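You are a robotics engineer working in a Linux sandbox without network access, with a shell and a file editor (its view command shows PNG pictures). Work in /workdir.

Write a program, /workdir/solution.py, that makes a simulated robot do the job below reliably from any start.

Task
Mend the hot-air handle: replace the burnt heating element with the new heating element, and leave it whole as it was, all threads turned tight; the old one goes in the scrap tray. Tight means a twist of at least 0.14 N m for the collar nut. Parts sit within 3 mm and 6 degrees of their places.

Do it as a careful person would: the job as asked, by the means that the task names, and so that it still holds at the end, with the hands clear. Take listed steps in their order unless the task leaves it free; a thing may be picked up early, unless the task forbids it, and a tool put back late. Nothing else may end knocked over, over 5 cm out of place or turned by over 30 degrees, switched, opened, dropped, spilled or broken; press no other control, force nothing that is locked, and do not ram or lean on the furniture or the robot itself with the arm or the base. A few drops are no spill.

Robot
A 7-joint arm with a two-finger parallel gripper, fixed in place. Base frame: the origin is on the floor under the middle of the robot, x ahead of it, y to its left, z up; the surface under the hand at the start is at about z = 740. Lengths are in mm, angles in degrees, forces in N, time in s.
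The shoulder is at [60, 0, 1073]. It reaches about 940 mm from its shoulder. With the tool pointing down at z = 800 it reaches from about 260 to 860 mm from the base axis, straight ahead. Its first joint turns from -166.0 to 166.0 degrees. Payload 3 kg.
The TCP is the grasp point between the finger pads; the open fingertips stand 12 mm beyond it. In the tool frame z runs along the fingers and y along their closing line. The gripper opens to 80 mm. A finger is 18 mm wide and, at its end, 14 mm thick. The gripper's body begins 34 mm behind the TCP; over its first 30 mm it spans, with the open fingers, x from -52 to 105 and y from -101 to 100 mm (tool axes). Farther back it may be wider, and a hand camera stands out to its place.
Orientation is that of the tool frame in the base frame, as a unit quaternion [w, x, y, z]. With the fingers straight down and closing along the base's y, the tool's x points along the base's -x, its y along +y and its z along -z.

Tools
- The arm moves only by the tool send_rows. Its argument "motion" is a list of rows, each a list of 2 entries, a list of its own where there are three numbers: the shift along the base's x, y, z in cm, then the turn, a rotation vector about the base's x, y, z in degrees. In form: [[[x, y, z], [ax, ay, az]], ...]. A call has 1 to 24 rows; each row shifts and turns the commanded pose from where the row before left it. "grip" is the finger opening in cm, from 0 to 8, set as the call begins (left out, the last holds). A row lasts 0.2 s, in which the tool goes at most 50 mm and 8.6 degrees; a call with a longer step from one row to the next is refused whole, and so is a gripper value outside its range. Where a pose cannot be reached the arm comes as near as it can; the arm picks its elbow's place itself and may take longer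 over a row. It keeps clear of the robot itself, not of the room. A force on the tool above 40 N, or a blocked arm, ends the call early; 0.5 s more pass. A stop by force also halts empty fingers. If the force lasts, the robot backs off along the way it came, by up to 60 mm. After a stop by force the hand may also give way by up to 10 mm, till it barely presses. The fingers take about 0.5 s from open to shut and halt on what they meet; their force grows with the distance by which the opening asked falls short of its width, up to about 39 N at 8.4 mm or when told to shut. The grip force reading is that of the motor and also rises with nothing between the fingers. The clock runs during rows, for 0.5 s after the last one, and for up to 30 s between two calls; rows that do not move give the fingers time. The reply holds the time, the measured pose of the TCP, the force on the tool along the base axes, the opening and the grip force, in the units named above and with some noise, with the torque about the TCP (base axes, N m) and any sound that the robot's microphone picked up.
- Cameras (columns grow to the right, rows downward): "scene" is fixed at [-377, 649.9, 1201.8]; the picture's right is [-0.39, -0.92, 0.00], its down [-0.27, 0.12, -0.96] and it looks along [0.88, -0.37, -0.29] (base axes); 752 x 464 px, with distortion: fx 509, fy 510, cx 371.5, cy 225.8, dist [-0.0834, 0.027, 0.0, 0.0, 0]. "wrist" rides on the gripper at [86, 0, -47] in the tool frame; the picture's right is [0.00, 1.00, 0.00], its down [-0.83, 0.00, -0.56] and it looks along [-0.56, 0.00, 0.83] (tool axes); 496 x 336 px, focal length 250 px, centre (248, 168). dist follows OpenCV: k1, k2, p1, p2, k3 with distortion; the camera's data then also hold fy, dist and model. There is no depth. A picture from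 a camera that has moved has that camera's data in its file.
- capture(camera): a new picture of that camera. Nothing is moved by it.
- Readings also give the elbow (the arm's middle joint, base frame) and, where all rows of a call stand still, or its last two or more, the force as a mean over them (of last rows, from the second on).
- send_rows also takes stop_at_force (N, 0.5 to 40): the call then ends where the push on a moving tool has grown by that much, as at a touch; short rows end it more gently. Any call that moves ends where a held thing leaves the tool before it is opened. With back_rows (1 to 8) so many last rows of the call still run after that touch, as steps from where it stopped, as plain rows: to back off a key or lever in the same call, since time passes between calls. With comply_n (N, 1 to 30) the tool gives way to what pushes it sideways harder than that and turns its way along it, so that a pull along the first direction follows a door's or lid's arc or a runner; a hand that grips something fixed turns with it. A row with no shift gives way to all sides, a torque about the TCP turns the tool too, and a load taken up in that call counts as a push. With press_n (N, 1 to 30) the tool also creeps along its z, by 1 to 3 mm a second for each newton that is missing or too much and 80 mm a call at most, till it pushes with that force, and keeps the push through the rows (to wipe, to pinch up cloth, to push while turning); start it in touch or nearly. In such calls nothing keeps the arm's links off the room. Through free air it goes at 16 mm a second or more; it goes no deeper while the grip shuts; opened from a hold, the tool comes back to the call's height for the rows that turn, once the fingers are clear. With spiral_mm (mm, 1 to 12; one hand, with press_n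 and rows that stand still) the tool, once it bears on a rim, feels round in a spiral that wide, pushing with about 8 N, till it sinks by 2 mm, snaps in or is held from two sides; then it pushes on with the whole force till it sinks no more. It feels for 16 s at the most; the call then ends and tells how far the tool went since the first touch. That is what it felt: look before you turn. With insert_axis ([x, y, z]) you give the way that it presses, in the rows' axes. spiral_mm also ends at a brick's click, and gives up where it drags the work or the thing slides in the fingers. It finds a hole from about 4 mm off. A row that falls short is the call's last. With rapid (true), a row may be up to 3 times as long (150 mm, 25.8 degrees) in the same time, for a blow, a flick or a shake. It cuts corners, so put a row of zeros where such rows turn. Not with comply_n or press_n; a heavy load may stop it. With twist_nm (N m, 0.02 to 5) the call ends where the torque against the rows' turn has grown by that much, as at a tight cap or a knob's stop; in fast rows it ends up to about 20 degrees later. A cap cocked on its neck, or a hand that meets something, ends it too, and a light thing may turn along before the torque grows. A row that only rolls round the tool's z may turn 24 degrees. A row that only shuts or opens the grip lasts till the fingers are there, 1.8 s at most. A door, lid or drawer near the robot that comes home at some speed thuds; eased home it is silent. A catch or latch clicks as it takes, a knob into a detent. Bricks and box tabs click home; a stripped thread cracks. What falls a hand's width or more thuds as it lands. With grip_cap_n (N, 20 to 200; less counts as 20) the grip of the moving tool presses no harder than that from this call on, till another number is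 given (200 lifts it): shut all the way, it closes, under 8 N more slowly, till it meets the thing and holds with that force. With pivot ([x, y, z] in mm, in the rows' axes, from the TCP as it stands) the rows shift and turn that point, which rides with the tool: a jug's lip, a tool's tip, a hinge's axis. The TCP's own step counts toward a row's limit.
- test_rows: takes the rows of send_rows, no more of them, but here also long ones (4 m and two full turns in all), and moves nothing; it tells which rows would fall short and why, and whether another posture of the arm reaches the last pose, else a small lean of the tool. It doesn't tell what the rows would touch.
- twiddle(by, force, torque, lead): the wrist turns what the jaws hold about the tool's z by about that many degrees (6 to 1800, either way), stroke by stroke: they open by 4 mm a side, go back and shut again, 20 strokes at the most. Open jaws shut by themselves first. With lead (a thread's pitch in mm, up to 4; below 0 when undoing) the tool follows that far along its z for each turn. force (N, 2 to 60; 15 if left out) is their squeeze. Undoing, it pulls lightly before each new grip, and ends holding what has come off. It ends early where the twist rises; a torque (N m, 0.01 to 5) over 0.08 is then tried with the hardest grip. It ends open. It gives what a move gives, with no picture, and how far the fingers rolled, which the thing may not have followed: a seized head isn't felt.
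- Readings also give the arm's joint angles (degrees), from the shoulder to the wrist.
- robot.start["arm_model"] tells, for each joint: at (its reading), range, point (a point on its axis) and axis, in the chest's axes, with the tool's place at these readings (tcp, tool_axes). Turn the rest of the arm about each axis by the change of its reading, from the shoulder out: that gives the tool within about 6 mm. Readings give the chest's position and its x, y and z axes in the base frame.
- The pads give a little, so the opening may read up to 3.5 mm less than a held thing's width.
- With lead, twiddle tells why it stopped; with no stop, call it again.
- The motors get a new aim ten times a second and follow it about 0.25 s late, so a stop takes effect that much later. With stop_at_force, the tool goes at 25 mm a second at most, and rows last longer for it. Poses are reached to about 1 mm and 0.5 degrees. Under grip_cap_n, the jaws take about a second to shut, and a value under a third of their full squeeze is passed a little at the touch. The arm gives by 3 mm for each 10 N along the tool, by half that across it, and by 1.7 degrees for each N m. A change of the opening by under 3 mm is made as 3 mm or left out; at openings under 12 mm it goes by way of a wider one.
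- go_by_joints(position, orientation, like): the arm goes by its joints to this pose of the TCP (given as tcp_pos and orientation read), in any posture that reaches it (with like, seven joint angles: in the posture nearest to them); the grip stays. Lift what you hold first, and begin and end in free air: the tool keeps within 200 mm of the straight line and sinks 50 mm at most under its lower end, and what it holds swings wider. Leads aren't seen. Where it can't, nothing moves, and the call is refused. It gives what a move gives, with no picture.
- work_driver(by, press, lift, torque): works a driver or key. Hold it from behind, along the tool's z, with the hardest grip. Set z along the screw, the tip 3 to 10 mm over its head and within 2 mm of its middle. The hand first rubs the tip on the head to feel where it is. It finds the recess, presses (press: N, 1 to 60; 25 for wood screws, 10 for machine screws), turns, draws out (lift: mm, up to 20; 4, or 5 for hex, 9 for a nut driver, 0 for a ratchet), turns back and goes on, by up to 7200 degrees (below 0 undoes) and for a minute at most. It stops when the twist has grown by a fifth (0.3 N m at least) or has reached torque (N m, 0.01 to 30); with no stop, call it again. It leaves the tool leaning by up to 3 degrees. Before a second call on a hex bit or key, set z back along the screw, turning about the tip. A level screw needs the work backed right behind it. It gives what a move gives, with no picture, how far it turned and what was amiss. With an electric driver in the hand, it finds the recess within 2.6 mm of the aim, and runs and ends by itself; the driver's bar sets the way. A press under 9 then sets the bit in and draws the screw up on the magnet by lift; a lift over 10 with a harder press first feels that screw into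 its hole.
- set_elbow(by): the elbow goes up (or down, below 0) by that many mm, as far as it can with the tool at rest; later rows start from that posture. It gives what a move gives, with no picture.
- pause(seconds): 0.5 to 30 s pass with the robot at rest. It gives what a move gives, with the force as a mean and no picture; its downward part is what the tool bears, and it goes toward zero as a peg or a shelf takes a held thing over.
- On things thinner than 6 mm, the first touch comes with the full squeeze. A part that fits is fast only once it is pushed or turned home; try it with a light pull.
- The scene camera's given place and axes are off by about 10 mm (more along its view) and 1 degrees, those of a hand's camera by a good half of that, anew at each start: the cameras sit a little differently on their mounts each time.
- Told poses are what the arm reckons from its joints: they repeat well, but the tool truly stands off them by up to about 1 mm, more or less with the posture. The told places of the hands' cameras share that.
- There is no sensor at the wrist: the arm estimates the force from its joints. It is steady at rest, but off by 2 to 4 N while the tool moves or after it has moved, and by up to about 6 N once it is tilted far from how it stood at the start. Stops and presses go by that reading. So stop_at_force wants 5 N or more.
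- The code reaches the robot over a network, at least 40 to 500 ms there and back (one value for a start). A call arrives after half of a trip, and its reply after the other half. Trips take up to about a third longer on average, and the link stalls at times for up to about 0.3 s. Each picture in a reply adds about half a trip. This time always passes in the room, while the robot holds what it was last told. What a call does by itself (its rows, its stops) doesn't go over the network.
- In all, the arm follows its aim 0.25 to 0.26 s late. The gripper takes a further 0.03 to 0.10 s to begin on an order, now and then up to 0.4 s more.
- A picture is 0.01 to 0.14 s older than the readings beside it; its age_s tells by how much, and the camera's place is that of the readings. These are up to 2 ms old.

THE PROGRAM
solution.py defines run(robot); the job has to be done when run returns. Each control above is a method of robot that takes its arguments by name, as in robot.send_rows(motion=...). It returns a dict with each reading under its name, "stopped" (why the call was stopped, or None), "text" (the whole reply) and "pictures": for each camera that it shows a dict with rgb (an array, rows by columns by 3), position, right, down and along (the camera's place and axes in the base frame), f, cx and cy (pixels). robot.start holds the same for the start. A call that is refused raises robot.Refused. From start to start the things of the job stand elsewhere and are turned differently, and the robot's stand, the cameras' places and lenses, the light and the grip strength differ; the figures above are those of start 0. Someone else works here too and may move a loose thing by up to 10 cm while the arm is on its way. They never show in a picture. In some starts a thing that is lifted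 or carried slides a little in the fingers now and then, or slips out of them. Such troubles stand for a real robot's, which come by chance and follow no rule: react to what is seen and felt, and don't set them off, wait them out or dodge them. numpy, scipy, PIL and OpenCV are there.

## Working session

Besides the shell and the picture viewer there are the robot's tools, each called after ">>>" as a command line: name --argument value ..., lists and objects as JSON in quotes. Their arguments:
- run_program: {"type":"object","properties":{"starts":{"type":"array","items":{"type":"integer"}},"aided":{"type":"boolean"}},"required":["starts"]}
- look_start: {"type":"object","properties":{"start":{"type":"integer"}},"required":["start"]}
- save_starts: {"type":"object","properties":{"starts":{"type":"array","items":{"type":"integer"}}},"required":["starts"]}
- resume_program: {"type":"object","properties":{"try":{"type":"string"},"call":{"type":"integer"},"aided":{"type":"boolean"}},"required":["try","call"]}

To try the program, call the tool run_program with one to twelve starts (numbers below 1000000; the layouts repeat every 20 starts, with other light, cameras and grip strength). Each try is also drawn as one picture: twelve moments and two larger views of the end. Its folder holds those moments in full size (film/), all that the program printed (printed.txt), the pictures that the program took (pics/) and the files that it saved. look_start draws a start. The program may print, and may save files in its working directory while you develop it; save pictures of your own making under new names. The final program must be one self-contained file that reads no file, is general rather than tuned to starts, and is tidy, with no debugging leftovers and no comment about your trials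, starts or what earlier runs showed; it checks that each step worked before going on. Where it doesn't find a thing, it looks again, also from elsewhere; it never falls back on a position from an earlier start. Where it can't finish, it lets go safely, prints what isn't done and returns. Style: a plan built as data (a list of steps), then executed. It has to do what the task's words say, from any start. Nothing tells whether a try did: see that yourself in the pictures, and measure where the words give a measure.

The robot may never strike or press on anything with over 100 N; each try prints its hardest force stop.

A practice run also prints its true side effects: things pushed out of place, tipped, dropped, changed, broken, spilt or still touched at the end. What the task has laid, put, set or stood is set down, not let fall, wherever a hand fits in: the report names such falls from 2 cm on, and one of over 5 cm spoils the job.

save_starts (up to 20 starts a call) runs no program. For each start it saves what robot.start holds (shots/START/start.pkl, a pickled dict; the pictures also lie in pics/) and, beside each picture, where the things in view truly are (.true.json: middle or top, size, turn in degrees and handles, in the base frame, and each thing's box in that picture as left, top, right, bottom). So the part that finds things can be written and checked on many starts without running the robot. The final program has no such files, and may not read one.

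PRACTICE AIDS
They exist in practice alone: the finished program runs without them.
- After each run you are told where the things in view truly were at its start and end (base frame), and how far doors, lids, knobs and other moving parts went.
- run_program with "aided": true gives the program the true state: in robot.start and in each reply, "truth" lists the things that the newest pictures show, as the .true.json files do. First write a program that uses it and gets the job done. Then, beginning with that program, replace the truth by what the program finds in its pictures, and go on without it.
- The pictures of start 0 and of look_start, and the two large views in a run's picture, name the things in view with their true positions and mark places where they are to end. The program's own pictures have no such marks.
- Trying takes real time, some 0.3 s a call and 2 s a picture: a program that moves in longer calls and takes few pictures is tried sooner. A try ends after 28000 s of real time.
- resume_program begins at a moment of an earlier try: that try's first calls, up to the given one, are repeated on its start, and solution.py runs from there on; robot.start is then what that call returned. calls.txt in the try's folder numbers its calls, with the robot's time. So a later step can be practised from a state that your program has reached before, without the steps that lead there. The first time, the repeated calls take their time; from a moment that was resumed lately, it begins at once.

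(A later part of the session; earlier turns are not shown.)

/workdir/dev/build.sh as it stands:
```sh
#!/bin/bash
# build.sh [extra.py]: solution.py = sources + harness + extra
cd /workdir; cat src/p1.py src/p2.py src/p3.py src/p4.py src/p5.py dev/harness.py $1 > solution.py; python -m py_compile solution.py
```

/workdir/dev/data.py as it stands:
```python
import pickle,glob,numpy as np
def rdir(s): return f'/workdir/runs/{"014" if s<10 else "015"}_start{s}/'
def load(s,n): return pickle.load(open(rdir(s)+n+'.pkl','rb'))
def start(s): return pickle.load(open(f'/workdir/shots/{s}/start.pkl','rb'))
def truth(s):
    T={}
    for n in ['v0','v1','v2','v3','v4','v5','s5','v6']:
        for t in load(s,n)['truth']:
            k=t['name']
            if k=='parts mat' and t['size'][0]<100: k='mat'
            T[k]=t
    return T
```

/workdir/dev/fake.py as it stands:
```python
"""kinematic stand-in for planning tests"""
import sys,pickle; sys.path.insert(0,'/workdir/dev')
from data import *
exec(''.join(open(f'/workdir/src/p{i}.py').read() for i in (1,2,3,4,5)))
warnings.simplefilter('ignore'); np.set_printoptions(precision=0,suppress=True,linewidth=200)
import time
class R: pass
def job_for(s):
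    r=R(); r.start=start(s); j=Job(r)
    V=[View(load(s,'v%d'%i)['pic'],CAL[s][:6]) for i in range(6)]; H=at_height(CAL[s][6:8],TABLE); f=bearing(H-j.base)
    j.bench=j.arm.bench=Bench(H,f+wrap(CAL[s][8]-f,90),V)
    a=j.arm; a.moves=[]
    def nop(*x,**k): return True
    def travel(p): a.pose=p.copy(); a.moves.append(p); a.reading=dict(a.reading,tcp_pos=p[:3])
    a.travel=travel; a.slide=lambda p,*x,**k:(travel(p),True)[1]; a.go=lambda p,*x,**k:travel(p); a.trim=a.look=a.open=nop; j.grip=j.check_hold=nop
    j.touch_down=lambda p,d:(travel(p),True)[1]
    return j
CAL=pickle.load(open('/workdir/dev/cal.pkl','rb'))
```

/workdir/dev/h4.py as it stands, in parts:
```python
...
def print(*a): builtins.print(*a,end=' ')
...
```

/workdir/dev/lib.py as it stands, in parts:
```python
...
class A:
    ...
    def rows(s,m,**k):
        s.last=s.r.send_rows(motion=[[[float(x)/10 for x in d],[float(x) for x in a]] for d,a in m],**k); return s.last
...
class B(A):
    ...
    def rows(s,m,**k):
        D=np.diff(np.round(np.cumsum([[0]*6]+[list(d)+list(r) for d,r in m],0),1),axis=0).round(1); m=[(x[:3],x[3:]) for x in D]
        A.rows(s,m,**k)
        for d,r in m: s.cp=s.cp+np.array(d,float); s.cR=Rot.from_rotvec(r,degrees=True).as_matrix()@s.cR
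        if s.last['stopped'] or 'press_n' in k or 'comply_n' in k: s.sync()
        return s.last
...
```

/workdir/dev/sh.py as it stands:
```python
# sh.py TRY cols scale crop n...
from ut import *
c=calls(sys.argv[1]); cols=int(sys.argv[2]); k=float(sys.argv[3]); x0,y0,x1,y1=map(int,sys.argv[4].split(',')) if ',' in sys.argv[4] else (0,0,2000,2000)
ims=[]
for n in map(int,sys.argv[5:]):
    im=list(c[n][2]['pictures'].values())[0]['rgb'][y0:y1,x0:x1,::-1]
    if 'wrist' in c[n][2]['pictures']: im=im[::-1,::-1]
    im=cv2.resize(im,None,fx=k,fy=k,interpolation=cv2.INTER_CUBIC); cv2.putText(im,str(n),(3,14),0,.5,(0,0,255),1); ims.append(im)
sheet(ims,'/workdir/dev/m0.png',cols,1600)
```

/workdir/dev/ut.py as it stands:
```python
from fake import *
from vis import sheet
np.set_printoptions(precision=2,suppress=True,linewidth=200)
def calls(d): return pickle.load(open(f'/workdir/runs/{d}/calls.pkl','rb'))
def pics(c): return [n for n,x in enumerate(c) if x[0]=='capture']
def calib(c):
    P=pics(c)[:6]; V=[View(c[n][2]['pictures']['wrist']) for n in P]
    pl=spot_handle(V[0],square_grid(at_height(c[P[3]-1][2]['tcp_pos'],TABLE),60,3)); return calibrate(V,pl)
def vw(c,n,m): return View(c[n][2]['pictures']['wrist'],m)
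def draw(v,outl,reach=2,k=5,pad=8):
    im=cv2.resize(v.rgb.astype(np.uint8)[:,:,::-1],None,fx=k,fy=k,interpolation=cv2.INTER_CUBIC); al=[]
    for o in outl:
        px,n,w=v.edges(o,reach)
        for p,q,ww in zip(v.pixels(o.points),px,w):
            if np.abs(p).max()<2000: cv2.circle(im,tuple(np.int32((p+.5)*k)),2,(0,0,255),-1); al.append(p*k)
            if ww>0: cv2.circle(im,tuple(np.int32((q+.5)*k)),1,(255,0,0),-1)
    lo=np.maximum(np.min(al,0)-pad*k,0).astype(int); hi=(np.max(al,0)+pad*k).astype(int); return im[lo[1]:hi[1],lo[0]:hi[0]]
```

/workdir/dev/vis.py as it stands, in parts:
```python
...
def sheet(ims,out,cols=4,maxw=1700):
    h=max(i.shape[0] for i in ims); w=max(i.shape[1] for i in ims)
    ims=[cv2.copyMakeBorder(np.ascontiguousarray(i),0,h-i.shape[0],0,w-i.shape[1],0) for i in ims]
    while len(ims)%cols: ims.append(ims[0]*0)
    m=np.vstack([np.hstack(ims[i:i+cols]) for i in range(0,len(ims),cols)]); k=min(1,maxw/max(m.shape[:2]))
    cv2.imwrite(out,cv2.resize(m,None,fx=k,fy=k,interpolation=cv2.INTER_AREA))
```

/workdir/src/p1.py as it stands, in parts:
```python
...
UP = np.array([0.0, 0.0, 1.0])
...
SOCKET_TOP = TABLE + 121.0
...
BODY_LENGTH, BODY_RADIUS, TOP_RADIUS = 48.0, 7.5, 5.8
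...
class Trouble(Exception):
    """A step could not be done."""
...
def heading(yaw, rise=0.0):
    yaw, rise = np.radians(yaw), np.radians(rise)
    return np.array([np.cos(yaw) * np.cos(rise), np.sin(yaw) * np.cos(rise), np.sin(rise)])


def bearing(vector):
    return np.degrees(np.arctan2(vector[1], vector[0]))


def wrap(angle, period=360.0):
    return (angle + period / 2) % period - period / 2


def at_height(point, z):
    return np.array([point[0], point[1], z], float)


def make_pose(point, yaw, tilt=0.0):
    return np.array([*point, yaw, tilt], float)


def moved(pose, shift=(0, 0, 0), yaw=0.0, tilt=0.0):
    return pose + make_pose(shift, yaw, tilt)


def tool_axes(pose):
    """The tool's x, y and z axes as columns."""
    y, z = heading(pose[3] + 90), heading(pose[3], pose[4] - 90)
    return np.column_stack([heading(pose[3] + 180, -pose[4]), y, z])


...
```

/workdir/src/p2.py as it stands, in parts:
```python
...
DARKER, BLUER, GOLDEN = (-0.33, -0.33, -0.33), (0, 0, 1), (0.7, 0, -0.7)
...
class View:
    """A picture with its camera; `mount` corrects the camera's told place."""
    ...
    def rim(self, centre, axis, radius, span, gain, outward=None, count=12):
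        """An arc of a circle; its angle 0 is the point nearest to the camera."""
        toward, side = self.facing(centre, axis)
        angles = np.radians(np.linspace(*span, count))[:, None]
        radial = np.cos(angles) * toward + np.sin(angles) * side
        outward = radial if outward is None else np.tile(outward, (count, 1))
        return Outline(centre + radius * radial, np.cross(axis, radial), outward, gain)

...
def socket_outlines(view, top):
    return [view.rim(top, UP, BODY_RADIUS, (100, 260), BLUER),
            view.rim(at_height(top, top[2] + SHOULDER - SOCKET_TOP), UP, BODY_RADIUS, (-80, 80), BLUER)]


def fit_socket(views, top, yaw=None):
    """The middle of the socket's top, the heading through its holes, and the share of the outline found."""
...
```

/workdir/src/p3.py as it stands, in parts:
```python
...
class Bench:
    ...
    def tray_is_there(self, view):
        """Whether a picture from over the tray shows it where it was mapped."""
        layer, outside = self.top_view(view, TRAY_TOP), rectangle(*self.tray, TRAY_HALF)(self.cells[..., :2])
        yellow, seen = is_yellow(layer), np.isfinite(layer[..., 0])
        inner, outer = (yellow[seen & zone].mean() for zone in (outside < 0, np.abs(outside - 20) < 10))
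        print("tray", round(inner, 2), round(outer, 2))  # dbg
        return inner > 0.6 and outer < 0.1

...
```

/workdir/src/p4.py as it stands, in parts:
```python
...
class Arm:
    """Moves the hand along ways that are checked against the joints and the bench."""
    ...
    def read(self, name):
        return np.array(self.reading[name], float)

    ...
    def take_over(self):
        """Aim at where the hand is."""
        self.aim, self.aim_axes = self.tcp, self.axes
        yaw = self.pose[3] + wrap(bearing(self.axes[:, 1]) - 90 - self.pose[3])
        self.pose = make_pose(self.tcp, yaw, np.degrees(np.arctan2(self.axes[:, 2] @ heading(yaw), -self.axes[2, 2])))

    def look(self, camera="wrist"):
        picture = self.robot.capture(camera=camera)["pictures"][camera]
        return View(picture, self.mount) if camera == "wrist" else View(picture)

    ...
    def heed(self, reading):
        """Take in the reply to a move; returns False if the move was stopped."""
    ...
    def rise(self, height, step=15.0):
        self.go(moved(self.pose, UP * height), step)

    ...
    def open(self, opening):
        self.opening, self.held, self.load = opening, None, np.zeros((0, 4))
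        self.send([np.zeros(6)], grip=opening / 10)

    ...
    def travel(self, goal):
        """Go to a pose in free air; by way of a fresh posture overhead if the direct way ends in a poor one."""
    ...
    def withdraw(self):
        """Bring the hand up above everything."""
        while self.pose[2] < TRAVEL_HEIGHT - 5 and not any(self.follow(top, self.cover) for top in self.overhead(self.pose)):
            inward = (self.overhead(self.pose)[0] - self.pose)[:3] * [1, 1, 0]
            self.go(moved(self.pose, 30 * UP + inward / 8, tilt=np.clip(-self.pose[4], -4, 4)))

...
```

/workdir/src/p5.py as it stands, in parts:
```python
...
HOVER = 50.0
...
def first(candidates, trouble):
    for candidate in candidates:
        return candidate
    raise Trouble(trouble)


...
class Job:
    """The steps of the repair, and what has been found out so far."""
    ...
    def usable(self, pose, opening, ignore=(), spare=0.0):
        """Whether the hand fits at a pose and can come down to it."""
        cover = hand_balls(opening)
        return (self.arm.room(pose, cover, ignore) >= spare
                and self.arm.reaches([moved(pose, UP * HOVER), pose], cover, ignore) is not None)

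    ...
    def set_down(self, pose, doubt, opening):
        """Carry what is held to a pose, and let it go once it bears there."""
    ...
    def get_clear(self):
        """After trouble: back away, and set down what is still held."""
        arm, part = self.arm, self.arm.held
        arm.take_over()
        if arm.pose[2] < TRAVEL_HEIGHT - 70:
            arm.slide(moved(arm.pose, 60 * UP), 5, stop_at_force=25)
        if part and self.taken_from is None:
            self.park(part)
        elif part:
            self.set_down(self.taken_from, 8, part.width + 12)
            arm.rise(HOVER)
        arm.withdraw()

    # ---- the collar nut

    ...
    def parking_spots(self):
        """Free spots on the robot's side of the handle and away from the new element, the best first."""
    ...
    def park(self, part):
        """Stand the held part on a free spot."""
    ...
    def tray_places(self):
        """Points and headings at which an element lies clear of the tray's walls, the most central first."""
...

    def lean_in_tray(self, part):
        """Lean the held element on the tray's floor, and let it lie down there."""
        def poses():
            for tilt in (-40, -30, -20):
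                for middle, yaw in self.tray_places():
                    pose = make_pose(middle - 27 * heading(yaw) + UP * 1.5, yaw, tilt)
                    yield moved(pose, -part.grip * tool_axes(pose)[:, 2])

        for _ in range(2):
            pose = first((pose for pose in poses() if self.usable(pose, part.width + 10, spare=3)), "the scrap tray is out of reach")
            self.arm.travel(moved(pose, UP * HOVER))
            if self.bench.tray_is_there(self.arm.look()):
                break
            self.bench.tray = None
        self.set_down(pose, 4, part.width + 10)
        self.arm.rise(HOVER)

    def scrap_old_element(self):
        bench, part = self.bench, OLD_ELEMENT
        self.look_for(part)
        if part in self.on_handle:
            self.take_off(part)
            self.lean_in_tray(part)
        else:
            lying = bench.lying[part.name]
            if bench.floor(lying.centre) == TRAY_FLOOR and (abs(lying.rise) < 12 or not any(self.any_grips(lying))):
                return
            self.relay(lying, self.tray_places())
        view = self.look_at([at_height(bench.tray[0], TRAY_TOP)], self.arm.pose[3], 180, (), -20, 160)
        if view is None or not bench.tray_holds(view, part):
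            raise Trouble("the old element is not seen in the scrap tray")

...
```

```bash
cd /workdir; python - <<'E'
def sub(s, a, b):
    assert s.count(a) == 1, (s.count(a), a)
    return s.replace(a, b)
def between(s, a, b, new):
    i = s.index(a); j = s.index(b, i); return s[:i] + new + s[j:]
p5=open('src/p5.py').read()
p5=between(p5,"    def lean_in_tray(","    def scrap_old_element(",'''    def leaning_pose(self, part, places):
        """A pose in which an element held by its top leans on the floor, so that it lies down at one of the places."""
        poses = (make_pose(middle - 27 * heading(yaw) + UP * 1.5, yaw, tilt) for tilt in (-40, -30, -20) for middle, yaw in places)
        poses = (moved(pose, -part.grip * tool_axes(pose)[:, 2]) for pose in poses)
        return first((pose for pose in poses if self.usable(pose, part.width + 10, spare=3)), f"there is no place for the {part.name}")

    def lean_in_tray(self, part):
        for _ in range(2):
            pose = self.leaning_pose(part, list(self.tray_places()))
            self.arm.travel(moved(pose, UP * HOVER))
            if self.bench.tray_is_there(self.arm.look()):
                self.set_down(pose, 4, part.width + 10)
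                return self.arm.rise(HOVER)
            self.bench.tray = None
        raise Trouble("the scrap tray is not where it was seen")

''')
p5=between(p5,"        if part and self.taken_from is None:","        arm.withdraw()\n\n    # ---- the collar",'''        if part and self.taken_from is None and part.bore:
            self.park(part)
        elif part:
            if self.taken_from is None:
                self.taken_from = self.leaning_pose(part, [(spot, self.bench.yaw + 180) for spot in self.parking_spots()])
            self.set_down(self.taken_from, 8, arm.opening + 12)
            arm.rise(HOVER)
''')
open('src/p5.py','w').write(p5)
E
cat > dev/drop.py <<'E'

# ---- dev: let parts go on their way
import random
_send, _take, _state = Arm.send, Job.take, {}
def _t(job, part, *a, **k):
    _take(job, part, *a, **k)
    if 'rnd' not in _state: _state['rnd'] = random.Random(int(job.robot.start['pictures']['wrist']['rgb'].astype(int).sum())); _state['n'] = {}
    r = _state['rnd']; step = sys._getframe(1).f_code.co_name
    _state['left'] = None
    if _state['n'].get(part.name, 0) < 1 and r.random() < DROP.get(part.name, 0):
        _state['left'] = r.uniform(*DIST)
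def _s(arm, rows, **o):
    if arm.held and _state.get('left') is not None:
        d = np.cumsum([np.linalg.norm(r[:3]) for r in rows])
        if d[-1] < _state['left'] or 'stop_at_force' in o: _state['left'] -= d[-1]
        else:
            k = int(np.searchsorted(d, _state['left'])); _state['left'] = None; _state['n'][arm.held.name] = 1
            if k: _send(arm, rows[:k])
            m = [[[float(x) / 10 for x in row[:3]], [float(x) for x in row[3:]]] for row in rows[k:k + 2]]
            arm.robot.send_rows(motion=m, grip=(arm.opening + 7) / 10)
            arm.reading = arm.robot.send_rows(motion=[[[0, 0, 0], [0, 0, 0]]], grip=0); arm.take_over()
            print('DROP', arm.held.name, arm.tcp)
            return arm.heed(arm.reading)
    return _send(arm, rows, **o)
Arm.send, Job.take = _s, _t
DROP = {'barrel': 0.5, 'sleeve': 0.5, 'old element': 0.6, 'new element': 0.5}
DIST = (70, 330)
SHOW = ('Stopped', 'The handle')
E
cat > dev/lg.sh <<'E'
#!/bin/bash
# lg.sh PREFIX [pattern]: the troubles of some tries
for d in /workdir/runs/$1*; do echo "== $(basename $d)"; grep -E "^## (${2:-Trouble|DROP|found|Stopped|miss|twists})" $d/log.txt | sed -E 's/^## //; s/(twists [0-9]+) .* (\S+ \S+)$/\1 \2/; s/Not done: (.{30}).*/\1/; s/^miss.*/miss/' | uniq -c | sed -E 's/^ +1 //; s/^ +//' | cut -c1-130; done
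E
bash dev/build.sh dev/drop.py
```

```text
(no output)
```

>>> run_program --starts '[4,5,6,7,8,9]' --aided true

```text
start 4: the program ran to its end; ended at 378 s after 180 calls; force stops 0; side effects: none; picture: runs/028_start4/film.png
truly, at the start (base frame, mm): steel barrel middle [326.0, 638.0, 896.0], turned -45.0 degrees; new heating element middle [280.0, 733.0, 748.0], turned 39.0 degrees; collar nut middle [326.0, 638.0, 856.0], turned -45.0 degrees; scrap top [437.0, 608.0, 744.0], turned -47.0 degrees
truly, at the end (base frame, mm): mica sleeve middle [326.0, 638.0, 885.0], turned -45.0 degrees; steel barrel middle [240.0, 557.0, 753.0], turned -118.0 degrees; new heating element middle [280.0, 733.0, 748.0], turned 39.0 degrees; collar nut middle [276.0, 560.0, 759.0], turned 122.0 degrees; burnt heating element middle [326.0, 638.0, 882.0], turned -45.0 degrees; scrap top [437.0, 608.0, 744.0], turned -47.0 degrees; scrap tray middle [437.0, 608.0, 754.0], turned -47.0 degrees; parts mat middle [321.0, 767.0, 752.0], turned -47.0 degrees; leaflet middle [553.0, 796.0, 873.0], turned -44.0 degrees; washer middle [346.0, 393.0, 752.0], turned -45.0 degrees; open smartphone middle [512.0, 470.0, 754.0], turned -45.0 degrees; new screen middle [449.0, 407.0, 752.0], turned -45.0 degrees; parts mat middle [486.0, 444.0, 745.0], turned -45.0 degrees; red silicone pad middle [575.0, 533.0, 753.0], turned -45.0 degrees; washer middle [376.0, 364.0, 752.0], turned -45.0 degrees; washer middle [406.0, 334.0, 752.0], turned -45.0 degrees
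Stopped. Not done: stand the barrel aside, with the nut on it; stand the sleeve aside; lay the burnt element in the scrap tray; see what has moved meanwhile; look how the socket's holes lie; plug the new element in and press it home; put the sleeve back; put the barrel back; make sure that the element has stayed home; screw the collar nut tight; take the hand clear.

start 5: the program ran to its end; ended at 492 s after 257 calls; force stops 1, the hardest at 40 N; side effects: none; picture: runs/028_start5/film.png
truly, at the start (base frame, mm): steel barrel middle [291.0, 532.0, 896.0], turned -45.0 degrees; new heating element middle [361.0, 666.0, 749.0], turned -121.0 degrees; collar nut middle [291.0, 532.0, 856.0], turned -45.0 degrees; scrap top [405.0, 496.0, 744.0], turned -42.0 degrees; end fence middle [465.0, 174.0, 750.0], turned 135.0 degrees
truly, at the end (base frame, mm): mica sleeve middle [291.0, 532.0, 885.0], turned -45.0 degrees; steel barrel middle [257.0, 445.0, 756.0], turned -73.0 degrees; new heating element middle [361.0, 666.0, 749.0], turned -121.0 degrees; collar nut middle [267.0, 453.0, 759.0], turned 156.0 degrees; burnt heating element middle [291.0, 532.0, 882.0], turned -45.0 degrees; scrap top [405.0, 496.0, 744.0], turned -42.0 degrees; scrap tray middle [405.0, 496.0, 754.0], turned -42.0 degrees; open smartphone middle [477.0, 363.0, 754.0], turned -45.0 degrees; leaflet middle [535.0, 725.0, 873.0], turned -43.0 degrees; red silicone pad middle [540.0, 426.0, 753.0], turned -45.0 degrees; parts mat middle [450.0, 337.0, 745.0], turned -45.0 degrees; new screen middle [414.0, 301.0, 752.0], turned -45.0 degrees; parts mat middle [323.0, 703.0, 752.0], turned -32.0 degrees; washer middle [311.0, 287.0, 752.0], turned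 -45.0 degrees; washer middle [341.0, 257.0, 752.0], turned -45.0 degrees; washer middle [371.0, 228.0, 752.0], turned -45.0 degrees
Stopped. Not done: stand the barrel aside, with the nut on it; stand the sleeve aside; lay the burnt element in the scrap tray; see what has moved meanwhile; look how the socket's holes lie; plug the new element in and press it home; put the sleeve back; put the barrel back; make sure that the element has stayed home; screw the collar nut tight; take the hand clear.

start 6: the program ran to its end; ended at 457 s after 259 calls; force stops 0; side effects: ha mica on the floor; picture: runs/028_start6/film.png
truly, at the start (base frame, mm): steel barrel middle [532.0, 70.0, 896.0], turned -90.0 degrees; new heating element middle [577.0, 171.0, 747.0], turned -119.0 degrees; collar nut middle [532.0, 70.0, 856.0], turned -90.0 degrees; scrap top [599.0, -31.0, 744.0], turned -86.0 degrees
truly, at the end (base frame, mm): steel barrel middle [422.0, 300.0, 778.0], turned -90.0 degrees; new heating element middle [577.0, 171.0, 747.0], turned -119.0 degrees; collar nut middle [421.0, 299.0, 749.0], turned -74.0 degrees; burnt heating element middle [532.0, 70.0, 881.0], turned -90.0 degrees; scrap top [599.0, -31.0, 744.0], turned -86.0 degrees; scrap tray middle [599.0, -31.0, 754.0], turned -86.0 degrees; parts mat middle [638.0, 79.0, 752.0], turned -92.0 degrees; leaflet middle [797.0, 27.0, 873.0], turned -88.0 degrees; open smartphone middle [544.0, -180.0, 754.0], turned -90.0 degrees; parts mat middle [507.0, -180.0, 745.0], turned -90.0 degrees; new screen middle [455.0, -180.0, 752.0], turned -90.0 degrees; red silicone pad middle [633.0, -180.0, 753.0], turned -90.0 degrees; washer middle [373.0, -117.0, 752.0], turned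 -90.0 degrees; washer middle [373.0, -159.0, 752.0], turned -90.0 degrees; washer middle [373.0, -201.0, 752.0], turned -90.0 degrees; washer middle [373.0, -243.0, 752.0], turned -90.0 degrees
Stopped. Not done: stand the sleeve aside; lay the burnt element in the scrap tray; see what has moved meanwhile; look how the socket's holes lie; plug the new element in and press it home; put the sleeve back; put the barrel back; make sure that the element has stayed home; screw the collar nut tight; take the hand clear.

start 7: the program ran to its end; ended at 869 s after 498 calls; force stops 0; side effects: none; picture: runs/028_start7/film.png
truly, at the start (base frame, mm): steel barrel middle [682.0, 220.0, 896.0], turned -90.0 degrees; new heating element middle [742.0, 266.0, 748.0], turned -154.0 degrees; collar nut middle [682.0, 220.0, 856.0], turned -90.0 degrees; scrap top [733.0, 121.0, 744.0], turned -96.0 degrees
truly, at the end (base frame, mm): steel barrel middle [683.0, 220.0, 896.0], turned -90.0 degrees; collar nut middle [682.0, 220.0, 856.0], turned -56.0 degrees; burnt heating element middle [726.0, 128.0, 752.0], turned -126.0 degrees; scrap top [733.0, 121.0, 744.0], turned -96.0 degrees; scrap tray middle [733.0, 121.0, 754.0], turned -96.0 degrees; leaflet middle [957.0, 175.0, 873.0], turned -92.0 degrees; open smartphone middle [694.0, -30.0, 754.0], turned -90.0 degrees; parts mat middle [778.0, 326.0, 752.0], turned -102.0 degrees; parts mat middle [657.0, -30.0, 745.0], turned -90.0 degrees; new screen middle [605.0, -30.0, 752.0], turned -90.0 degrees; red silicone pad middle [783.0, -30.0, 753.0], turned -90.0 degrees; washer middle [523.0, 33.0, 752.0], turned -90.0 degrees; washer middle [523.0, -9.0, 752.0], turned -90.0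 degrees; washer middle [523.0, -51.0, 752.0], turned -90.0 degrees
The handle is mended.

start 8: the program ran to its end; ended at 863 s after 442 calls; force stops 0; side effects: none; picture: runs/028_start8/film.png
truly, at the start (base frame, mm): steel barrel middle [482.0, 170.0, 896.0], turned -90.0 degrees; new heating element middle [375.0, 89.0, 747.0], turned 28.0 degrees; collar nut middle [482.0, 170.0, 856.0], turned -90.0 degrees; scrap top [559.0, 66.0, 744.0], turned -85.0 degrees; end fence middle [352.0, -206.0, 750.0], turned 90.0 degrees; washer middle [323.0, -143.0, 752.0], turned -90.0 degrees; clamp bar middle [382.0, -315.0, 745.0], turned 0.0 degrees; new screen middle [405.0, -80.0, 752.0], turned -90.0 degrees; washer middle [323.0, -101.0, 752.0], turned -90.0 degrees; clamp bar middle [322.0, -315.0, 745.0], turned 0.0 degrees
truly, at the end (base frame, mm): steel barrel middle [482.0, 170.0, 896.0], turned -81.0 degrees; collar nut middle [482.0, 170.0, 856.0], turned -57.0 degrees; burnt heating element middle [550.0, 65.0, 752.0], turned -85.0 degrees; scrap top [559.0, 66.0, 744.0], turned -85.0 degrees; scrap tray middle [559.0, 66.0, 754.0], turned -85.0 degrees; parts mat middle [585.0, 239.0, 752.0], turned -120.0 degrees; leaflet middle [773.0, 136.0, 873.0], turned -88.0 degrees; open smartphone middle [494.0, -80.0, 754.0], turned -90.0 degrees; red silicone pad middle [583.0, -80.0, 753.0], turned -90.0 degrees; parts mat middle [457.0, -80.0, 745.0], turned -90.0 degrees; new screen middle [405.0, -80.0, 752.0], turned -90.0 degrees; washer middle [323.0, -17.0, 752.0], turned -90.0 degrees; washer middle [323.0, -59.0, 752.0], turned -90.0 degrees; washer middle [323.0, -101.0, 752.0], turned -90.0 degrees;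 washer middle [323.0, -143.0, 752.0], turned -90.0 degrees
The handle is mended.

start 9: the program ran to its end; ended at 1014 s after 597 calls; force stops 0; side effects: none; picture: runs/028_start9/film.png
truly, at the start (base frame, mm): steel barrel middle [326.0, 567.0, 896.0], turned -45.0 degrees; new heating element middle [273.0, 492.0, 747.0], turned 48.0 degrees; collar nut middle [326.0, 567.0, 856.0], turned -45.0 degrees; scrap top [421.0, 513.0, 744.0], turned -39.0 degrees
truly, at the end (base frame, mm): steel barrel middle [326.0, 568.0, 896.0], turned 79.0 degrees; collar nut middle [326.0, 567.0, 856.0], turned 79.0 degrees; burnt heating element middle [419.0, 516.0, 752.0], turned -69.0 degrees; scrap top [421.0, 513.0, 744.0], turned -39.0 degrees; scrap tray middle [421.0, 513.0, 754.0], turned -39.0 degrees; leaflet middle [547.0, 733.0, 873.0], turned -43.0 degrees; parts mat middle [291.0, 683.0, 752.0], turned -68.0 degrees; open smartphone middle [512.0, 399.0, 754.0], turned -45.0 degrees; red silicone pad middle [575.0, 462.0, 753.0], turned -45.0 degrees; parts mat middle [486.0, 373.0, 745.0], turned -45.0 degrees; new screen middle [449.0, 336.0, 752.0], turned -45.0 degrees; washer middle [346.0, 323.0, 752.0], turned -45.0 degrees; washer middle [376.0, 293.0, 752.0], turned -45.0 degrees
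The handle is mended.
```

```bash
cd /workdir; bash dev/lg.sh 028
```

```text
== 028_start4
DROP barrel [304.1 512.8 985.7]
Trouble: the barrel has slipped out of the fingers.
found barrel [258.1 558.4 758.2] [184.7  -4.6] 0.81 [80 78 77]
7 Trouble: there is no room to grip the barrel.
Stopped. stand the barrel aside, with t
== 028_start5
DROP barrel [276.7 418.8 985.9]
Trouble: the barrel has slipped out of the fingers.
found barrel [234.6 418.5 755.9] [21.5 14.7] 0.84 [78 78 56]
Trouble: the barrel was not between the fingers.
found barrel [241.4 429.5 757.6] [27.1  7.4] 0.84 [77 77 55]
Trouble: the barrel was not between the fingers.
found barrel [246.7 438.8 758.3] [36.1  6.8] 0.83 [69 60 47]
Trouble: the barrel has slipped out of the fingers.
found barrel [244.5 437.9 757.2] [35.8 13.7] 0.87 [73 65 51]
Trouble: the barrel was not between the fingers.
found barrel [253.6 443.8 757.1] [38.2 13.3] 0.86 [72 67 53]
Trouble: the barrel was not between the fingers.
found barrel [256.5 445.5 757.1] [37.3 17.6] 0.82 [80 68 54]
2 Trouble: there is no place to lay the barrel.
Stopped. stand the barrel aside, with t
== 028_start6
DROP sleeve [519.7 185.5 910.3]
Trouble: the sleeve has slipped out of the fingers.
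found sleeve [670.8 -29.  751.5] [89.4  5.5] 0.06 [6 5 4]
Trouble: the sleeve was not between the fingers.
found sleeve [269.3  85.8 756.5] [184.3  16.9] 0.22 [15 13 12]
Trouble: the sleeve was not between the fingers.
found sleeve [ 285.3 -107.8  751. ] [116.9  -4.3] 0.47 [38 34 25]
Trouble: the sleeve was not between the fingers.
found sleeve [672.3 -46.5 751.2] [95.2  4.8] 0.13 [12  7  5]
Trouble: the sleeve was not between the fingers.
found sleeve [266.2  82.2 752.2] [196.1   7. ] 0.19 [17 14 12]
Trouble: the sleeve was not between the fingers.
found sleeve [ 790.3 -192.1  752.1] [-5.3  6.6] 0.39 [36 34 25]
2 Trouble: there is no room to grip the sleeve.
Stopped. stand the sleeve aside; lay th
== 028_start7
DROP new element [597.4 324.9 886.1]
Trouble: the new element has slipped out of the fingers.
found new element [596.5 321.7 747.7] [91.2 -0.4] 0.84 [48 10  8]
miss
DROP sleeve [682.6 219.4 948.4]
Trouble: the sleeve has slipped out of the fingers.
found sleeve [730.5 125.7 753.3] [145.8  -0.6] 0.26 [11  8  7]
DROP barrel [607.5 175.2 976.9]
Trouble: the barrel has slipped out of the fingers.
found barrel [562.5 148.2 778. ] [  0. -90.] 0.79 [58 58 56]
twists 1200 0.15 0.56
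== 028_start8
DROP barrel [425.3 273.8 985.7]
Trouble: the barrel has slipped out of the fingers.
found barrel [460.4 293.3 757.5] [281.7  11.6] 0.69 [62 57 48]
found barrel [387.3 417.8 758.6] [144.7   2.5] 0.74 [71 63 46]
twists 1200 0.08 0.36
== 028_start9
DROP barrel [196.9 543.  986.4]
Trouble: the barrel has slipped out of the fingers.
found barrel [215.  496.2 755.8] [38.7  9.8] 0.86 [79 79 71]
found barrel [157.7 552.7 758.5] [17.7 17.4] 0.85 [85 78 57]
DROP new element [199.1 451.9 887.6]
Trouble: the new element has slipped out of the fingers.
found new element [245.8 481.2 749. ] [135.9   3.5] 0.91 [39 31 25]
14 miss
Trouble: the pins did not find their holes.
found new element [242.2 415.5 749.3] [155.6   4.3] 0.91 [35 16 12]
miss
twists 1300 -0.12 0.5
```

```bash
cd /workdir; grep -n -A14 '^## found' runs/028_start5/log.txt | grep -E 'raise|grip \[|descend|close|rise|lift_lying' | sed -E 's/<stand_up.*carry_out//; s/; the commanded.*//; s/\(.new heat[^)]*\),//; s/q\[[^]]*\]//' | cut -c1-210 | head -32; cd dev; python sh.py 028_start5 4 0.8 all $(grep 'PIC look<lift_lying' ../runs/028_start5/log.txt | cut -d' ' -f1 | head -4)
```

```text
139-## grip [199.  404.4 756.7 201.5 -30. ] 22.0 -34.0 0.0 lay [140.9 569.6 756.7 441.9 -30. ]
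140-136 t255.2 _s<open<hover<lift_lying<relay<stand_up {'grip': np.float64(2.2)} p[291.2, 531.7, 1017.7] F[0.3, -0.4, 0.1] Tz0.02 w21.9   
142-138 t262.2 change_posture<travel<hover<lift_lying<relay<stand_up {} p[203.4, 416.1, 1070.1] F[0.1, 0.6, -0.9] Tz0.09 w21.9   
143-139 t264.7 _s<slide<go<travel<hover<lift_lying {} p[198.8, 404.6, 806.4] F[0.1, 1.5, 2.8] Tz0.02 w21.9   
144-140 t265.6 _s<open<hover<lift_lying<relay<stand_up {'grip': np.float64(2.2)} p[198.9, 404.6, 806.7] F[0.2, 1.5, 2.9] Tz0.02 w21.9   
145-141 PIC look<lift_lying<relay<stand_up<fetch<set_aside [('steel barrel', [239.0, 420.0, 755.0], -75.0, 104),  ('collar nut', [251.0, 425.0, 759.0], -84.0, 103)]
146-142 t268.7 _s<slide<descend<take<_t<lift_lying {'stop_at_force': 10} p[199.3, 404.5, 757.2] F[0.5, 2.1, 2.4] Tz0.05 w21.9   
147-143 t269.8 _s<trim<descend<take<_t<lift_lying {} p[199.3, 404.5, 756.3] F[0.5, 2.0, 2.3] Tz0.06 w21.9   
148-144 t270.8 _s<close<grip<take<_t<lift_lying {'grip': 0, 'grip_cap_n': 200} p[198.2, 404.6, 756.7] F[0.0, 2.3, 2.3] Tz-0.05 w0.0  stopped in row 1: the force on the tool passed its limit at 40 N (the reading
149-145 t271.9 _s<open<grip<take<_t<lift_lying {'grip': 2.6} p[198.2, 404.5, 756.7] F[0.1, 2.4, 2.3] Tz-0.04 w25.9   
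166-## grip [208.3 412.6 759.1 207.1 -30. ] 22.0 -34.0 0.0 lay [140.7 568.4 759.1 441.9 -30. ]
167-160 t302.1 _s<open<hover<lift_lying<relay<stand_up {'grip': np.float64(2.2)} p[226.7, 560.3, 1017.9] F[-1.3, 1.0, -0.2] Tz0.03 w21.9   
169-162 t309.4 change_posture<travel<hover<lift_lying<relay<stand_up {} p[208.6, 413.6, 1070.3] F[0.3, 0.4, -0.8] Tz0.09 w21.9   
170-163 t311.9 _s<slide<go<travel<hover<lift_lying {} p[208.0, 412.7, 809.2] F[0.9, 1.6, 1.3] Tz-0.09 w21.9   
171-164 t312.8 _s<open<hover<lift_lying<relay<stand_up {'grip': np.float64(2.2)} p[207.9, 412.6, 809.3] F[0.9, 1.6, 1.2] Tz-0.08 w21.9   
172-165 PIC look<lift_lying<relay<stand_up<fetch<set_aside [('steel barrel', [244.0, 430.0, 755.0], -78.0, 105),  ('collar nut', [256.0, 437.0, 759.0], -88.0, 99)]
173-166 t316.0 _s<slide<descend<take<_t<lift_lying {'stop_at_force': 10} p[208.4, 412.7, 758.6] F[0.9, 1.9, 2.1] Tz-0.1 w21.9   
174-167 t317.1 _s<trim<descend<take<_t<lift_lying {} p[208.1, 412.8, 759.7] F[0.7, 1.8, 1.9] Tz-0.18 w21.9   
175-168 t318.1 _s<close<grip<take<_t<lift_lying {'grip': 0, 'grip_cap_n': 200} p[208.1, 412.8, 759.6] F[0.6, 1.8, 2.8] Tz-0.11 w0.0   
176-169 t319.2 _s<open<grip<take<_t<lift_lying {'grip': 2.6} p[208.1, 412.8, 759.7] F[0.6, 1.8, 2.7] Tz-0.11 w25.9   
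193-## grip [214.7 415.4 760.1 216.1 -45. ] 22.0 -34.0 0.0 lay [141.1 570.9 760.1 441.9 -45. ]
194-184 t349.9 _s<open<hover<lift_lying<relay<stand_up {'grip': np.float64(2.2)} p[355.3, 503.1, 1017.4] F[-0.3, 0.1, -0.1] Tz-0.02 w21.9   
196-186 t356.0 change_posture<travel<hover<lift_lying<relay<stand_up {} p[214.4, 415.4, 1070.1] F[0.3, -0.4, -0.5] Tz-0.09 w21.9   
197-187 t358.9 _s<slide<go<travel<hover<lift_lying {} p[214.6, 415.7, 810.2] F[2.6, 2.3, 3.7] Tz-0.14 w21.9   
198-188 t359.8 _s<open<hover<lift_lying<relay<stand_up {'grip': np.float64(2.2)} p[214.8, 415.5, 810.3] F[2.6, 2.3, 3.7] Tz-0.13 w21.9   
199-189 PIC look<lift_lying<relay<stand_up<fetch<set_aside [('steel barrel', [246.0, 438.0, 756.0], -75.0, 106),  ('collar nut', [258.0, 445.0, 759.0], 151.0, 98)]
200-190 t362.9 _s<slide<descend<take<_t<lift_lying {'stop_at_force': 10} p[214.9, 415.2, 760.1] F[1.9, 3.3, 3.6] Tz-0.08 w21.9   
201-191 t364.0 _s<close<grip<take<_t<lift_lying {'grip': 0, 'grip_cap_n': 200} p[215.0, 415.2, 760.1] F[2.0, 3.3, 3.6] Tz-0.09 w8.6   
202-192 PIC look<lift_lying<relay<stand_up<fetch<set_aside [('steel barrel', [246.0, 438.0, 756.0], -69.0, 106),  ('collar nut', [258.0, 446.0, 759.0], 149.0, 97)]
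203-193 t365.5 _s<slide<go<rise<lift_lying<relay {} p[214.4, 415.1, 785.7] F[1.3, 2.3, 3.1] Tz-0.45 w0.0  stopped in row 4: the held thing left the tool
222-## grip [213.3 415.4 758.5 215.8 -30. ] 22.0 -34.0 0.0 lay [140.9 569.8 758.5 441.9 -30. ]
223-210 t398.7 _s<open<hover<lift_lying<relay<stand_up {'grip': np.float64(2.2)} p[290.7, 531.7, 1018.3] F[0.4, 0.0, -0.7] Tz0.08 w21.9   
```

View /workdir/dev/m0.png

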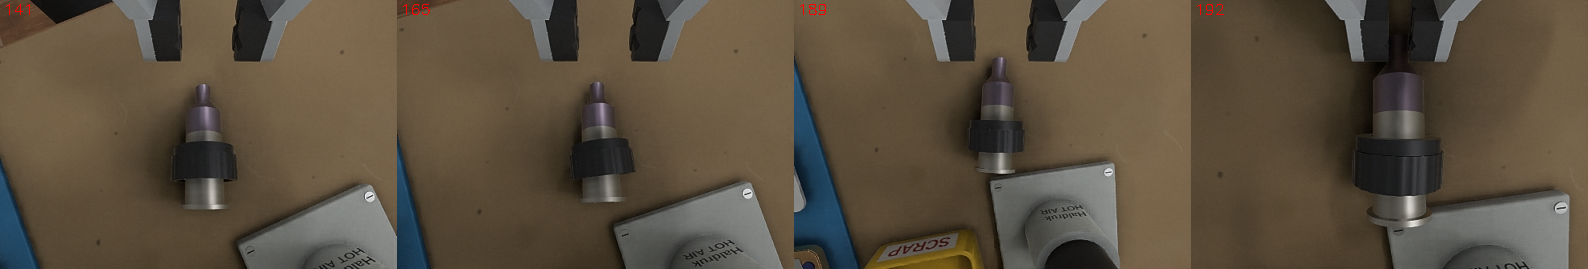

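```bash
cd /workdir; grep -E '^##|PIC look<(plug|measure)' runs/028_start9/log.txt | awk '/DROP new/{f=1} f' | sed -E 's/\(.(mica|steel|collar|burnt)[^)]*\),?//g; s/<fit_new.*carry_out//' | cut -c1-150 | head -60
```

```text
## DROP new element [199.1 451.9 887.6]
## Trouble: the new element has slipped out of the fingers.
## found new element [245.8 481.2 749. ] [135.9   3.5] 0.91 [39 31 25]
## lying [246.  481.  747.7 136.7   0.6  -5. ] 2.51 0.95 0.07
## grip [241.3 483.5 757.1 151.7 -30. ] 33.95992332449819 0.0 15.0 lay [246.4 409.4 756.9 -23.8 -30. ]
## touch [0.1 0.9 0.3]
## lying [241.2 412.9 748.2 -23.1  -0.1  -5. ] 5.51 1.0 0.08
315 PIC look<measure_element<ready_element [ ('new heating ', [245.0, 412.0, 748.0], -113.0, 90),  ]
319 PIC look<measure_element<ready_element [ ('new heating ', [245.0, 412.0, 748.0], -113.0, 90), ]
## lying [241.2 413.  747.9 -23.   -0.2   0. ] 5.42 1.0 0.08
## stereo [241.2 413.  747.9 -23.2  -0.3  -2.8] 1.0
329 PIC look<measure_element<ready_element [ ('new heating ', [246.0, 415.0, 748.0], -113.0, 90),  ]
333 PIC look<measure_element<ready_element [ ('new heating ', [246.0, 415.0, 748.0], -113.0, 90), ]
## lying [242.3 415.7 747.9 -23.1   0.1 -25. ] 5.25 1.0 0.07
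## stereo [242.3 415.6 747.9 -23.1  -0.  -28. ] 1.0
343 PIC look<measure_element<ready_element [ ('new heating ', [247.0, 416.0, 748.0], -113.0, 90),  ]
347 PIC look<measure_element<ready_element [ ('new heating ', [247.0, 416.0, 748.0], -113.0, 90), ]
## lying [243.1 417.4 747.3 -23.1   0.1 -40. ] 4.95 1.0 0.1
## stereo [243.1 417.4 747.3 -23.1   0.  -41.7] 0.9779411764705882
353 PIC look<plug_element [ ('new heating ', [246.0, 416.0, 748.0], -113.0, 90), ]
## held [242.1 416.7 747.3 -23.1   0.  -48.2] 1.0
355 PIC look<plug_element [ ('new heating ', [247.0, 415.0, 789.0], -113.0, 90),  ]
358 PIC look<plug_element [  ('new heating ', [326.0, 537.0, 923.0], -44.0, 0), ]
360 PIC look<plug_element [ ('new heating ', [328.0, 597.0, 923.0], -44.0, 0), ]
## socket [ -5.    1.4 120.4] 0.7741867539233453 0.55 [334.3 567.4 887.9 177.6  44.8]
## held again [243.2 416.4 747.3 -23.    0.  -48.4] 0.8333333333333334
## miss [-0.   0.3 -0.1] [-0. -0.  0.] [-0.1 -0.4  0.1]
## miss [-0.3  0.1 -0.4] [ 0.1 -0.3  0. ] [-0.5  0.3 -0.7]
## miss [ 0.7  0.1 -0.2] [ 0.2 -0.3  0. ] [-0.2  0.2  0. ]
## miss [ 0.1 -0.3 -0.4] [ 0.2 -0.3  0. ] [-0.1 -0.1  0. ]
## miss [-0.7 -0.1 -0.3] [-0.5 -0.4  0. ] [ 0.5  0.4 -0.2]
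## miss [ 0.5 -1.  -0.4] [-0.3 -0.6  0. ] [-0.2 -0.3 -0.3]
## miss [-0.4 -1.4 -0.3] [-0.3 -0.6  0. ] [-0.1 -0.5  0. ]
## miss [-0.4 -0.3 -0.5] [-0.3 -0.6  0. ] [-0.2  0.3 -0.7]
## miss [ 0.2  0.5 -0.6] [0.5 0.7 0. ] [-0.1 -0.2  0.1]
## miss [-0.5  1.  -0.5] [-0.5  0.7  0. ] [0.  0.5 0.1]
## miss [ 0.8 -0.4 -0.4] [ 0.7 -0.4  0. ] [-0.2  0.4  0.1]
## miss [ 0.3 -0.4 -0.4] [-0.1 -0.8  0. ] [ 0.4  0.8 -0.4]
## miss [-0.7 -1.6 -0.4] [-0.1 -0.8  0. ] [-0.5 -0.3  0.3]
## miss [ 0.5 -1.9 -0.4] [-0.1 -0.8  0. ] [ 0.7 -0.3  0. ]
## Trouble: the pins did not find their holes.
## touch [-0.2  0.3 -0.8]
## found new element [242.2 415.5 749.3] [155.6   4.3] 0.91 [35 16 12]
## lying [241.7 415.  748.3 337.3  -0.1 -25. ] 4.84 0.97 0.05
430 PIC look<measure_element<ready_element [ ('new heating ', [245.0, 414.0, 748.0], -113.0, 90),  ]
434 PIC look<measure_element<ready_element [ ('new heating ', [245.0, 414.0, 748.0], -113.0, 90), ]
## lying [241.8 414.9 747.7 337.1  -0.2 -25. ] 5.47 1.0 0.17
## stereo [241.8 414.9 747.7 337.   -0.2 -25. ] 0.9852941176470589
444 PIC look<measure_element<ready_element [ ('new heating ', [247.0, 417.0, 747.0], -113.0, 90),  ]
448 PIC look<measure_element<ready_element [ ('new heating ', [247.0, 417.0, 747.0], -113.0, 90), ]
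## lying [243.  417.9 747.6 337.1  -0.1 -45. ] 4.57 1.0 0.15
## stereo [243.  417.9 747.6 337.   -0.1 -51.6] 0.9632352941176471
453 PIC look<plug_element [ ('new heating ', [246.0, 416.0, 747.0], -113.0, 90), ]
## held [243.2 417.6 747.6 336.9  -0.1 -52.5] 1.0
455 PIC look<plug_element [ ('new heating ', [247.0, 417.0, 788.0], -113.0, 90),  ]
458 PIC look<plug_element [  ('new heating ', [323.0, 538.0, 924.0], -45.0, 0), ]
460 PIC look<plug_element [  ('new heating ', [330.0, 597.0, 924.0], -45.0, 0), ]
## socket [ -1.4   0.2 120.8] -3.879274373518342 0.75 [334.3 566.5 888.5 173.2  44.8]
## held again [244.2 417.1 747.6 337.1  -0.1 -52.8] 0.7857142857142857
## miss [-0.3 -0.3 -1.1] [-0. -0.  0.] [-0.1  0.3  0.4]
```

```bash
cd /workdir/dev; cat > h7.py <<'E'
from ut import *
import glob,re
def cases():
    for d in sorted(glob.glob('/workdir/runs/02[4-9]_*')+glob.glob('/workdir/runs/03*_*')):
        if not os.path.exists(d+'/log.txt'): continue
        L=open(d+'/log.txt').read().split('\n'); idx=[i for i,l in enumerate(L) if l.startswith('## socket')]
        if not idx: continue
        c=calls(os.path.basename(d)); m,H,yaw,_=calib(c); f=bearing(H-[60,0,0]); yaw=f+wrap(yaw-f,90)
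        hl=[float(l.split()[2]) for l in L if l.startswith('## holes')][0]
        for i in idx:
            P=[int(l.split()[0]) for l in L[:i] if ' PIC ' in l][-2:]
            yield dict(name=os.path.basename(d),V=[vw(c,n,m).__dict__ for n in P],H=H,holes=yaw+hl,line=L[i])
import os
if __name__=='__main__':
    C=list(cases()); pickle.dump(C,open('/tmp/sock.pkl','wb'))
    for c in C: print(c['name'],c['line'][:60])
E
python h7.py; cat > h8.py <<'E'
from ut import *
def V(x): v=View.__new__(View); v.__dict__=x; return v
C=pickle.load(open('/tmp/sock.pkl','rb'))
if __name__=='__main__':
  ims=[]
  for c in C:
    if c['name'] not in ('028_start9','027_start0'): continue
    vs=[V(x) for x in c['V']]; top=at_height(c['H'],SOCKET_TOP); s,y,sh=fit_socket(vs,top,c['holes'])
    for v in vs: ims.append(draw(v,socket_outlines(v,s)+[v.rim(s+k*4*heading(y),UP,1.3,(0,315),DARKER,count=8) for k in (1,-1)],k=5,pad=14))
  sheet(ims,'/workdir/dev/m0.png',4,1500)
E
python h8.py
```

```text
024_start2 ## socket [ -0.1  -0.3 121.2] -0.7490306257746795 0.7 [261.3
024_start3 ## socket [ -0.7  -0.4 121. ] -0.6431076661111206 0.725 [262
024_start5 ## socket [  0.2   0.  121.3] 0.45088370084283724 0.7875 [29
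025_start21 ## socket [ -1.   -0.2 121.6] 0.4006641134407687 0.7375 [264
025_start22 ## socket [ -0.3   0.2 121.3] 0.5904133114482875 0.75 [262.7
025_start23 ## socket [ -0.8  -0.2 121.1] -0.2298880926534821 0.775 [265
025_start24 ## socket [ -1.1   0.3 121.1] -0.4264667613328186 0.7625 [33
025_start27 ## socket [  0.1   0.3 121.5] 0.6244139945435307 0.75 [686.7
027_start0 ## socket [ -1.5   0.4 121.1] 0.317246072501689 0.7125 [336.
027_start1 ## socket [ -0.6   0.1 121.1] -0.5651431419802861 0.7625 [26
027_start2 ## socket [ -0.1   0.1 121.1] -0.7166854018689719 0.7 [265.1
028_start7 ## socket [ -1.1   0.8 120.9] 1.9693889397202469 0.675 [689.
028_start8 ## socket [  0.2   0.5 121.4] -0.030495317678145284 0.675 [4
028_start9 ## socket [ -5.    1.4 120.4] 0.7741867539233453 0.55 [334.3
028_start9 ## socket [ -1.4   0.2 120.8] -3.879274373518342 0.75 [334.3
```

View /workdir/dev/m0.png

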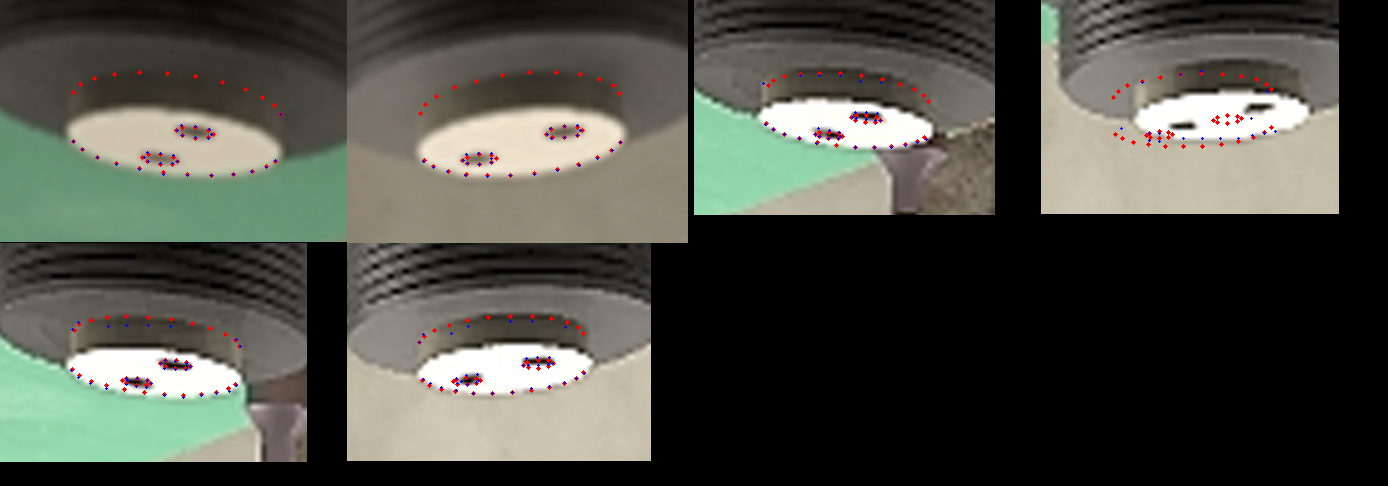

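```bash
cd /workdir/dev; cat > h9.py <<'E'
from h8 import *
import fake
def alt(view, top): return [view.rim(top, UP, BODY_RADIUS, (0, 345), (0.33,0.33,0.33), count=24)]
old=fake.socket_outlines
for c in C:
    vs=[V(x) for x in c['V']]; top=at_height(c['H'],SOCKET_TOP); o=[]
    for f in (old,alt):
        fake.socket_outlines=f; s,y,sh=fit_socket(vs,top,c['holes']); o.append(f"{s-top} {y-c['holes']:5.1f} {sh:.2f}")
    rs=[fit_socket(vs,top+d,c['holes'])[0] for d in ([2,0,0],[-2,0,0],[0,2,0],[0,-2,0])]
    print(c['name'],*o,np.ptp(rs,axis=0),sep=' | ')
E
python h9.py
```

```text
024_start2 | [-0.09 -0.31  0.21]  -0.7 0.70 | [-0.08 -0.36  0.14]  -0.5 1.00 | [0.01 0.   0.  ]
024_start3 | [-0.66 -0.38 -0.01]  -0.6 0.72 | [-0.55 -0.22 -0.01]  -0.7 0.97 | [0. 0. 0.]
024_start5 | [0.23 0.05 0.27]   0.4 0.79 | [0.23 0.02 0.23]   0.6 1.00 | [0. 0. 0.]
025_start21 | [-1.   -0.25  0.56]   0.4 0.74 | [-0.86 -0.28  0.54]   0.2 1.00 | [0.01 0.   0.  ]
025_start22 | [-0.25  0.19  0.31]   0.6 0.75 | [-0.07  0.18  0.31]   1.5 1.00 | [0. 0. 0.]
025_start23 | [-0.99 -0.22  0.11]  -0.1 0.78 | [-0.85 -0.23  0.11]  -0.1 0.99 | [0. 0. 0.]
025_start24 | [-1.11  0.34  0.05]  -0.4 0.76 | [-1.02  0.31  0.06]  -0.2 1.00 | [0. 0. 0.]
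025_start27 | [0.23 0.14 0.5 ]   0.7 0.75 | [ 0.33 -0.02  0.52]  -0.1 1.00 | [0. 0. 0.]
027_start0 | [-1.52  0.43  0.12]   0.4 0.71 | [-1.38  0.42  0.11]   0.7 0.99 | [0. 0. 0.]
027_start1 | [-0.57  0.13  0.11]  -0.6 0.76 | [-0.53  0.1   0.04]  -0.6 0.94 | [0. 0. 0.]
027_start2 | [-0.12  0.07  0.11]  -0.7 0.70 | [-0.12  0.06  0.07]  -0.8 1.00 | [0. 0. 0.]
028_start7 | [-1.13  0.83 -0.09]   2.0 0.68 | [-0.95  0.75 -0.14]   2.1 0.94 | [0.01 0.01 0.  ]
028_start8 | [0.23 0.54 0.42]  -0.0 0.68 | [0.31 0.42 0.29]   0.1 0.97 | [0.02 0.03 0.01]
028_start9 | [-5.43  1.55 -0.65]   0.5 0.56 | [3.14 0.56 0.76]   3.8 0.60 | [0.02 0.   0.  ]
028_start9 | [-1.5   0.25 -0.24]  -3.9 0.75 | [-0.95  0.18 -0.15]  -0.9 0.91 | [0. 0. 0.]
```

```bash
cd /workdir/dev; python - <<'E'
from ut import *
c=calls('028_start9')
for n in range(356,362):
    r=c[n][2]; p=(r.get('pictures') or {}).get('wrist')
    print(n,c[n][0],r['t'],r.get('tcp_pos'),r.get('orientation'),r.get('joint angles'),p and (p.get('age_s'),np.round(p['position'],1)), len(c[n][1].get('motion',[])))
print(c[358][2].keys(), c[358][2]['pictures']['wrist'].keys()); print(c[358][2]['text'][-400:])
E
```

```text
356 send_rows 584.9 [247.0, 415.5, 836.5] [0.075, 0.905, -0.185, 0.375] [65.9, 18.9, 12.6, 135.8, -61.5, 57.7, -29.2] None 3
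357 send_rows 588.5 [332.9, 537.0, 922.8] [-0.01, 0.925, -0.02, -0.38] [25.1, 39.2, 33.4, 94.6, 17.4, 76.8, -128.7] None 15Traceback (most recent call last):
  File "<stdin>", line 5, in <module>
KeyError: 't'
```

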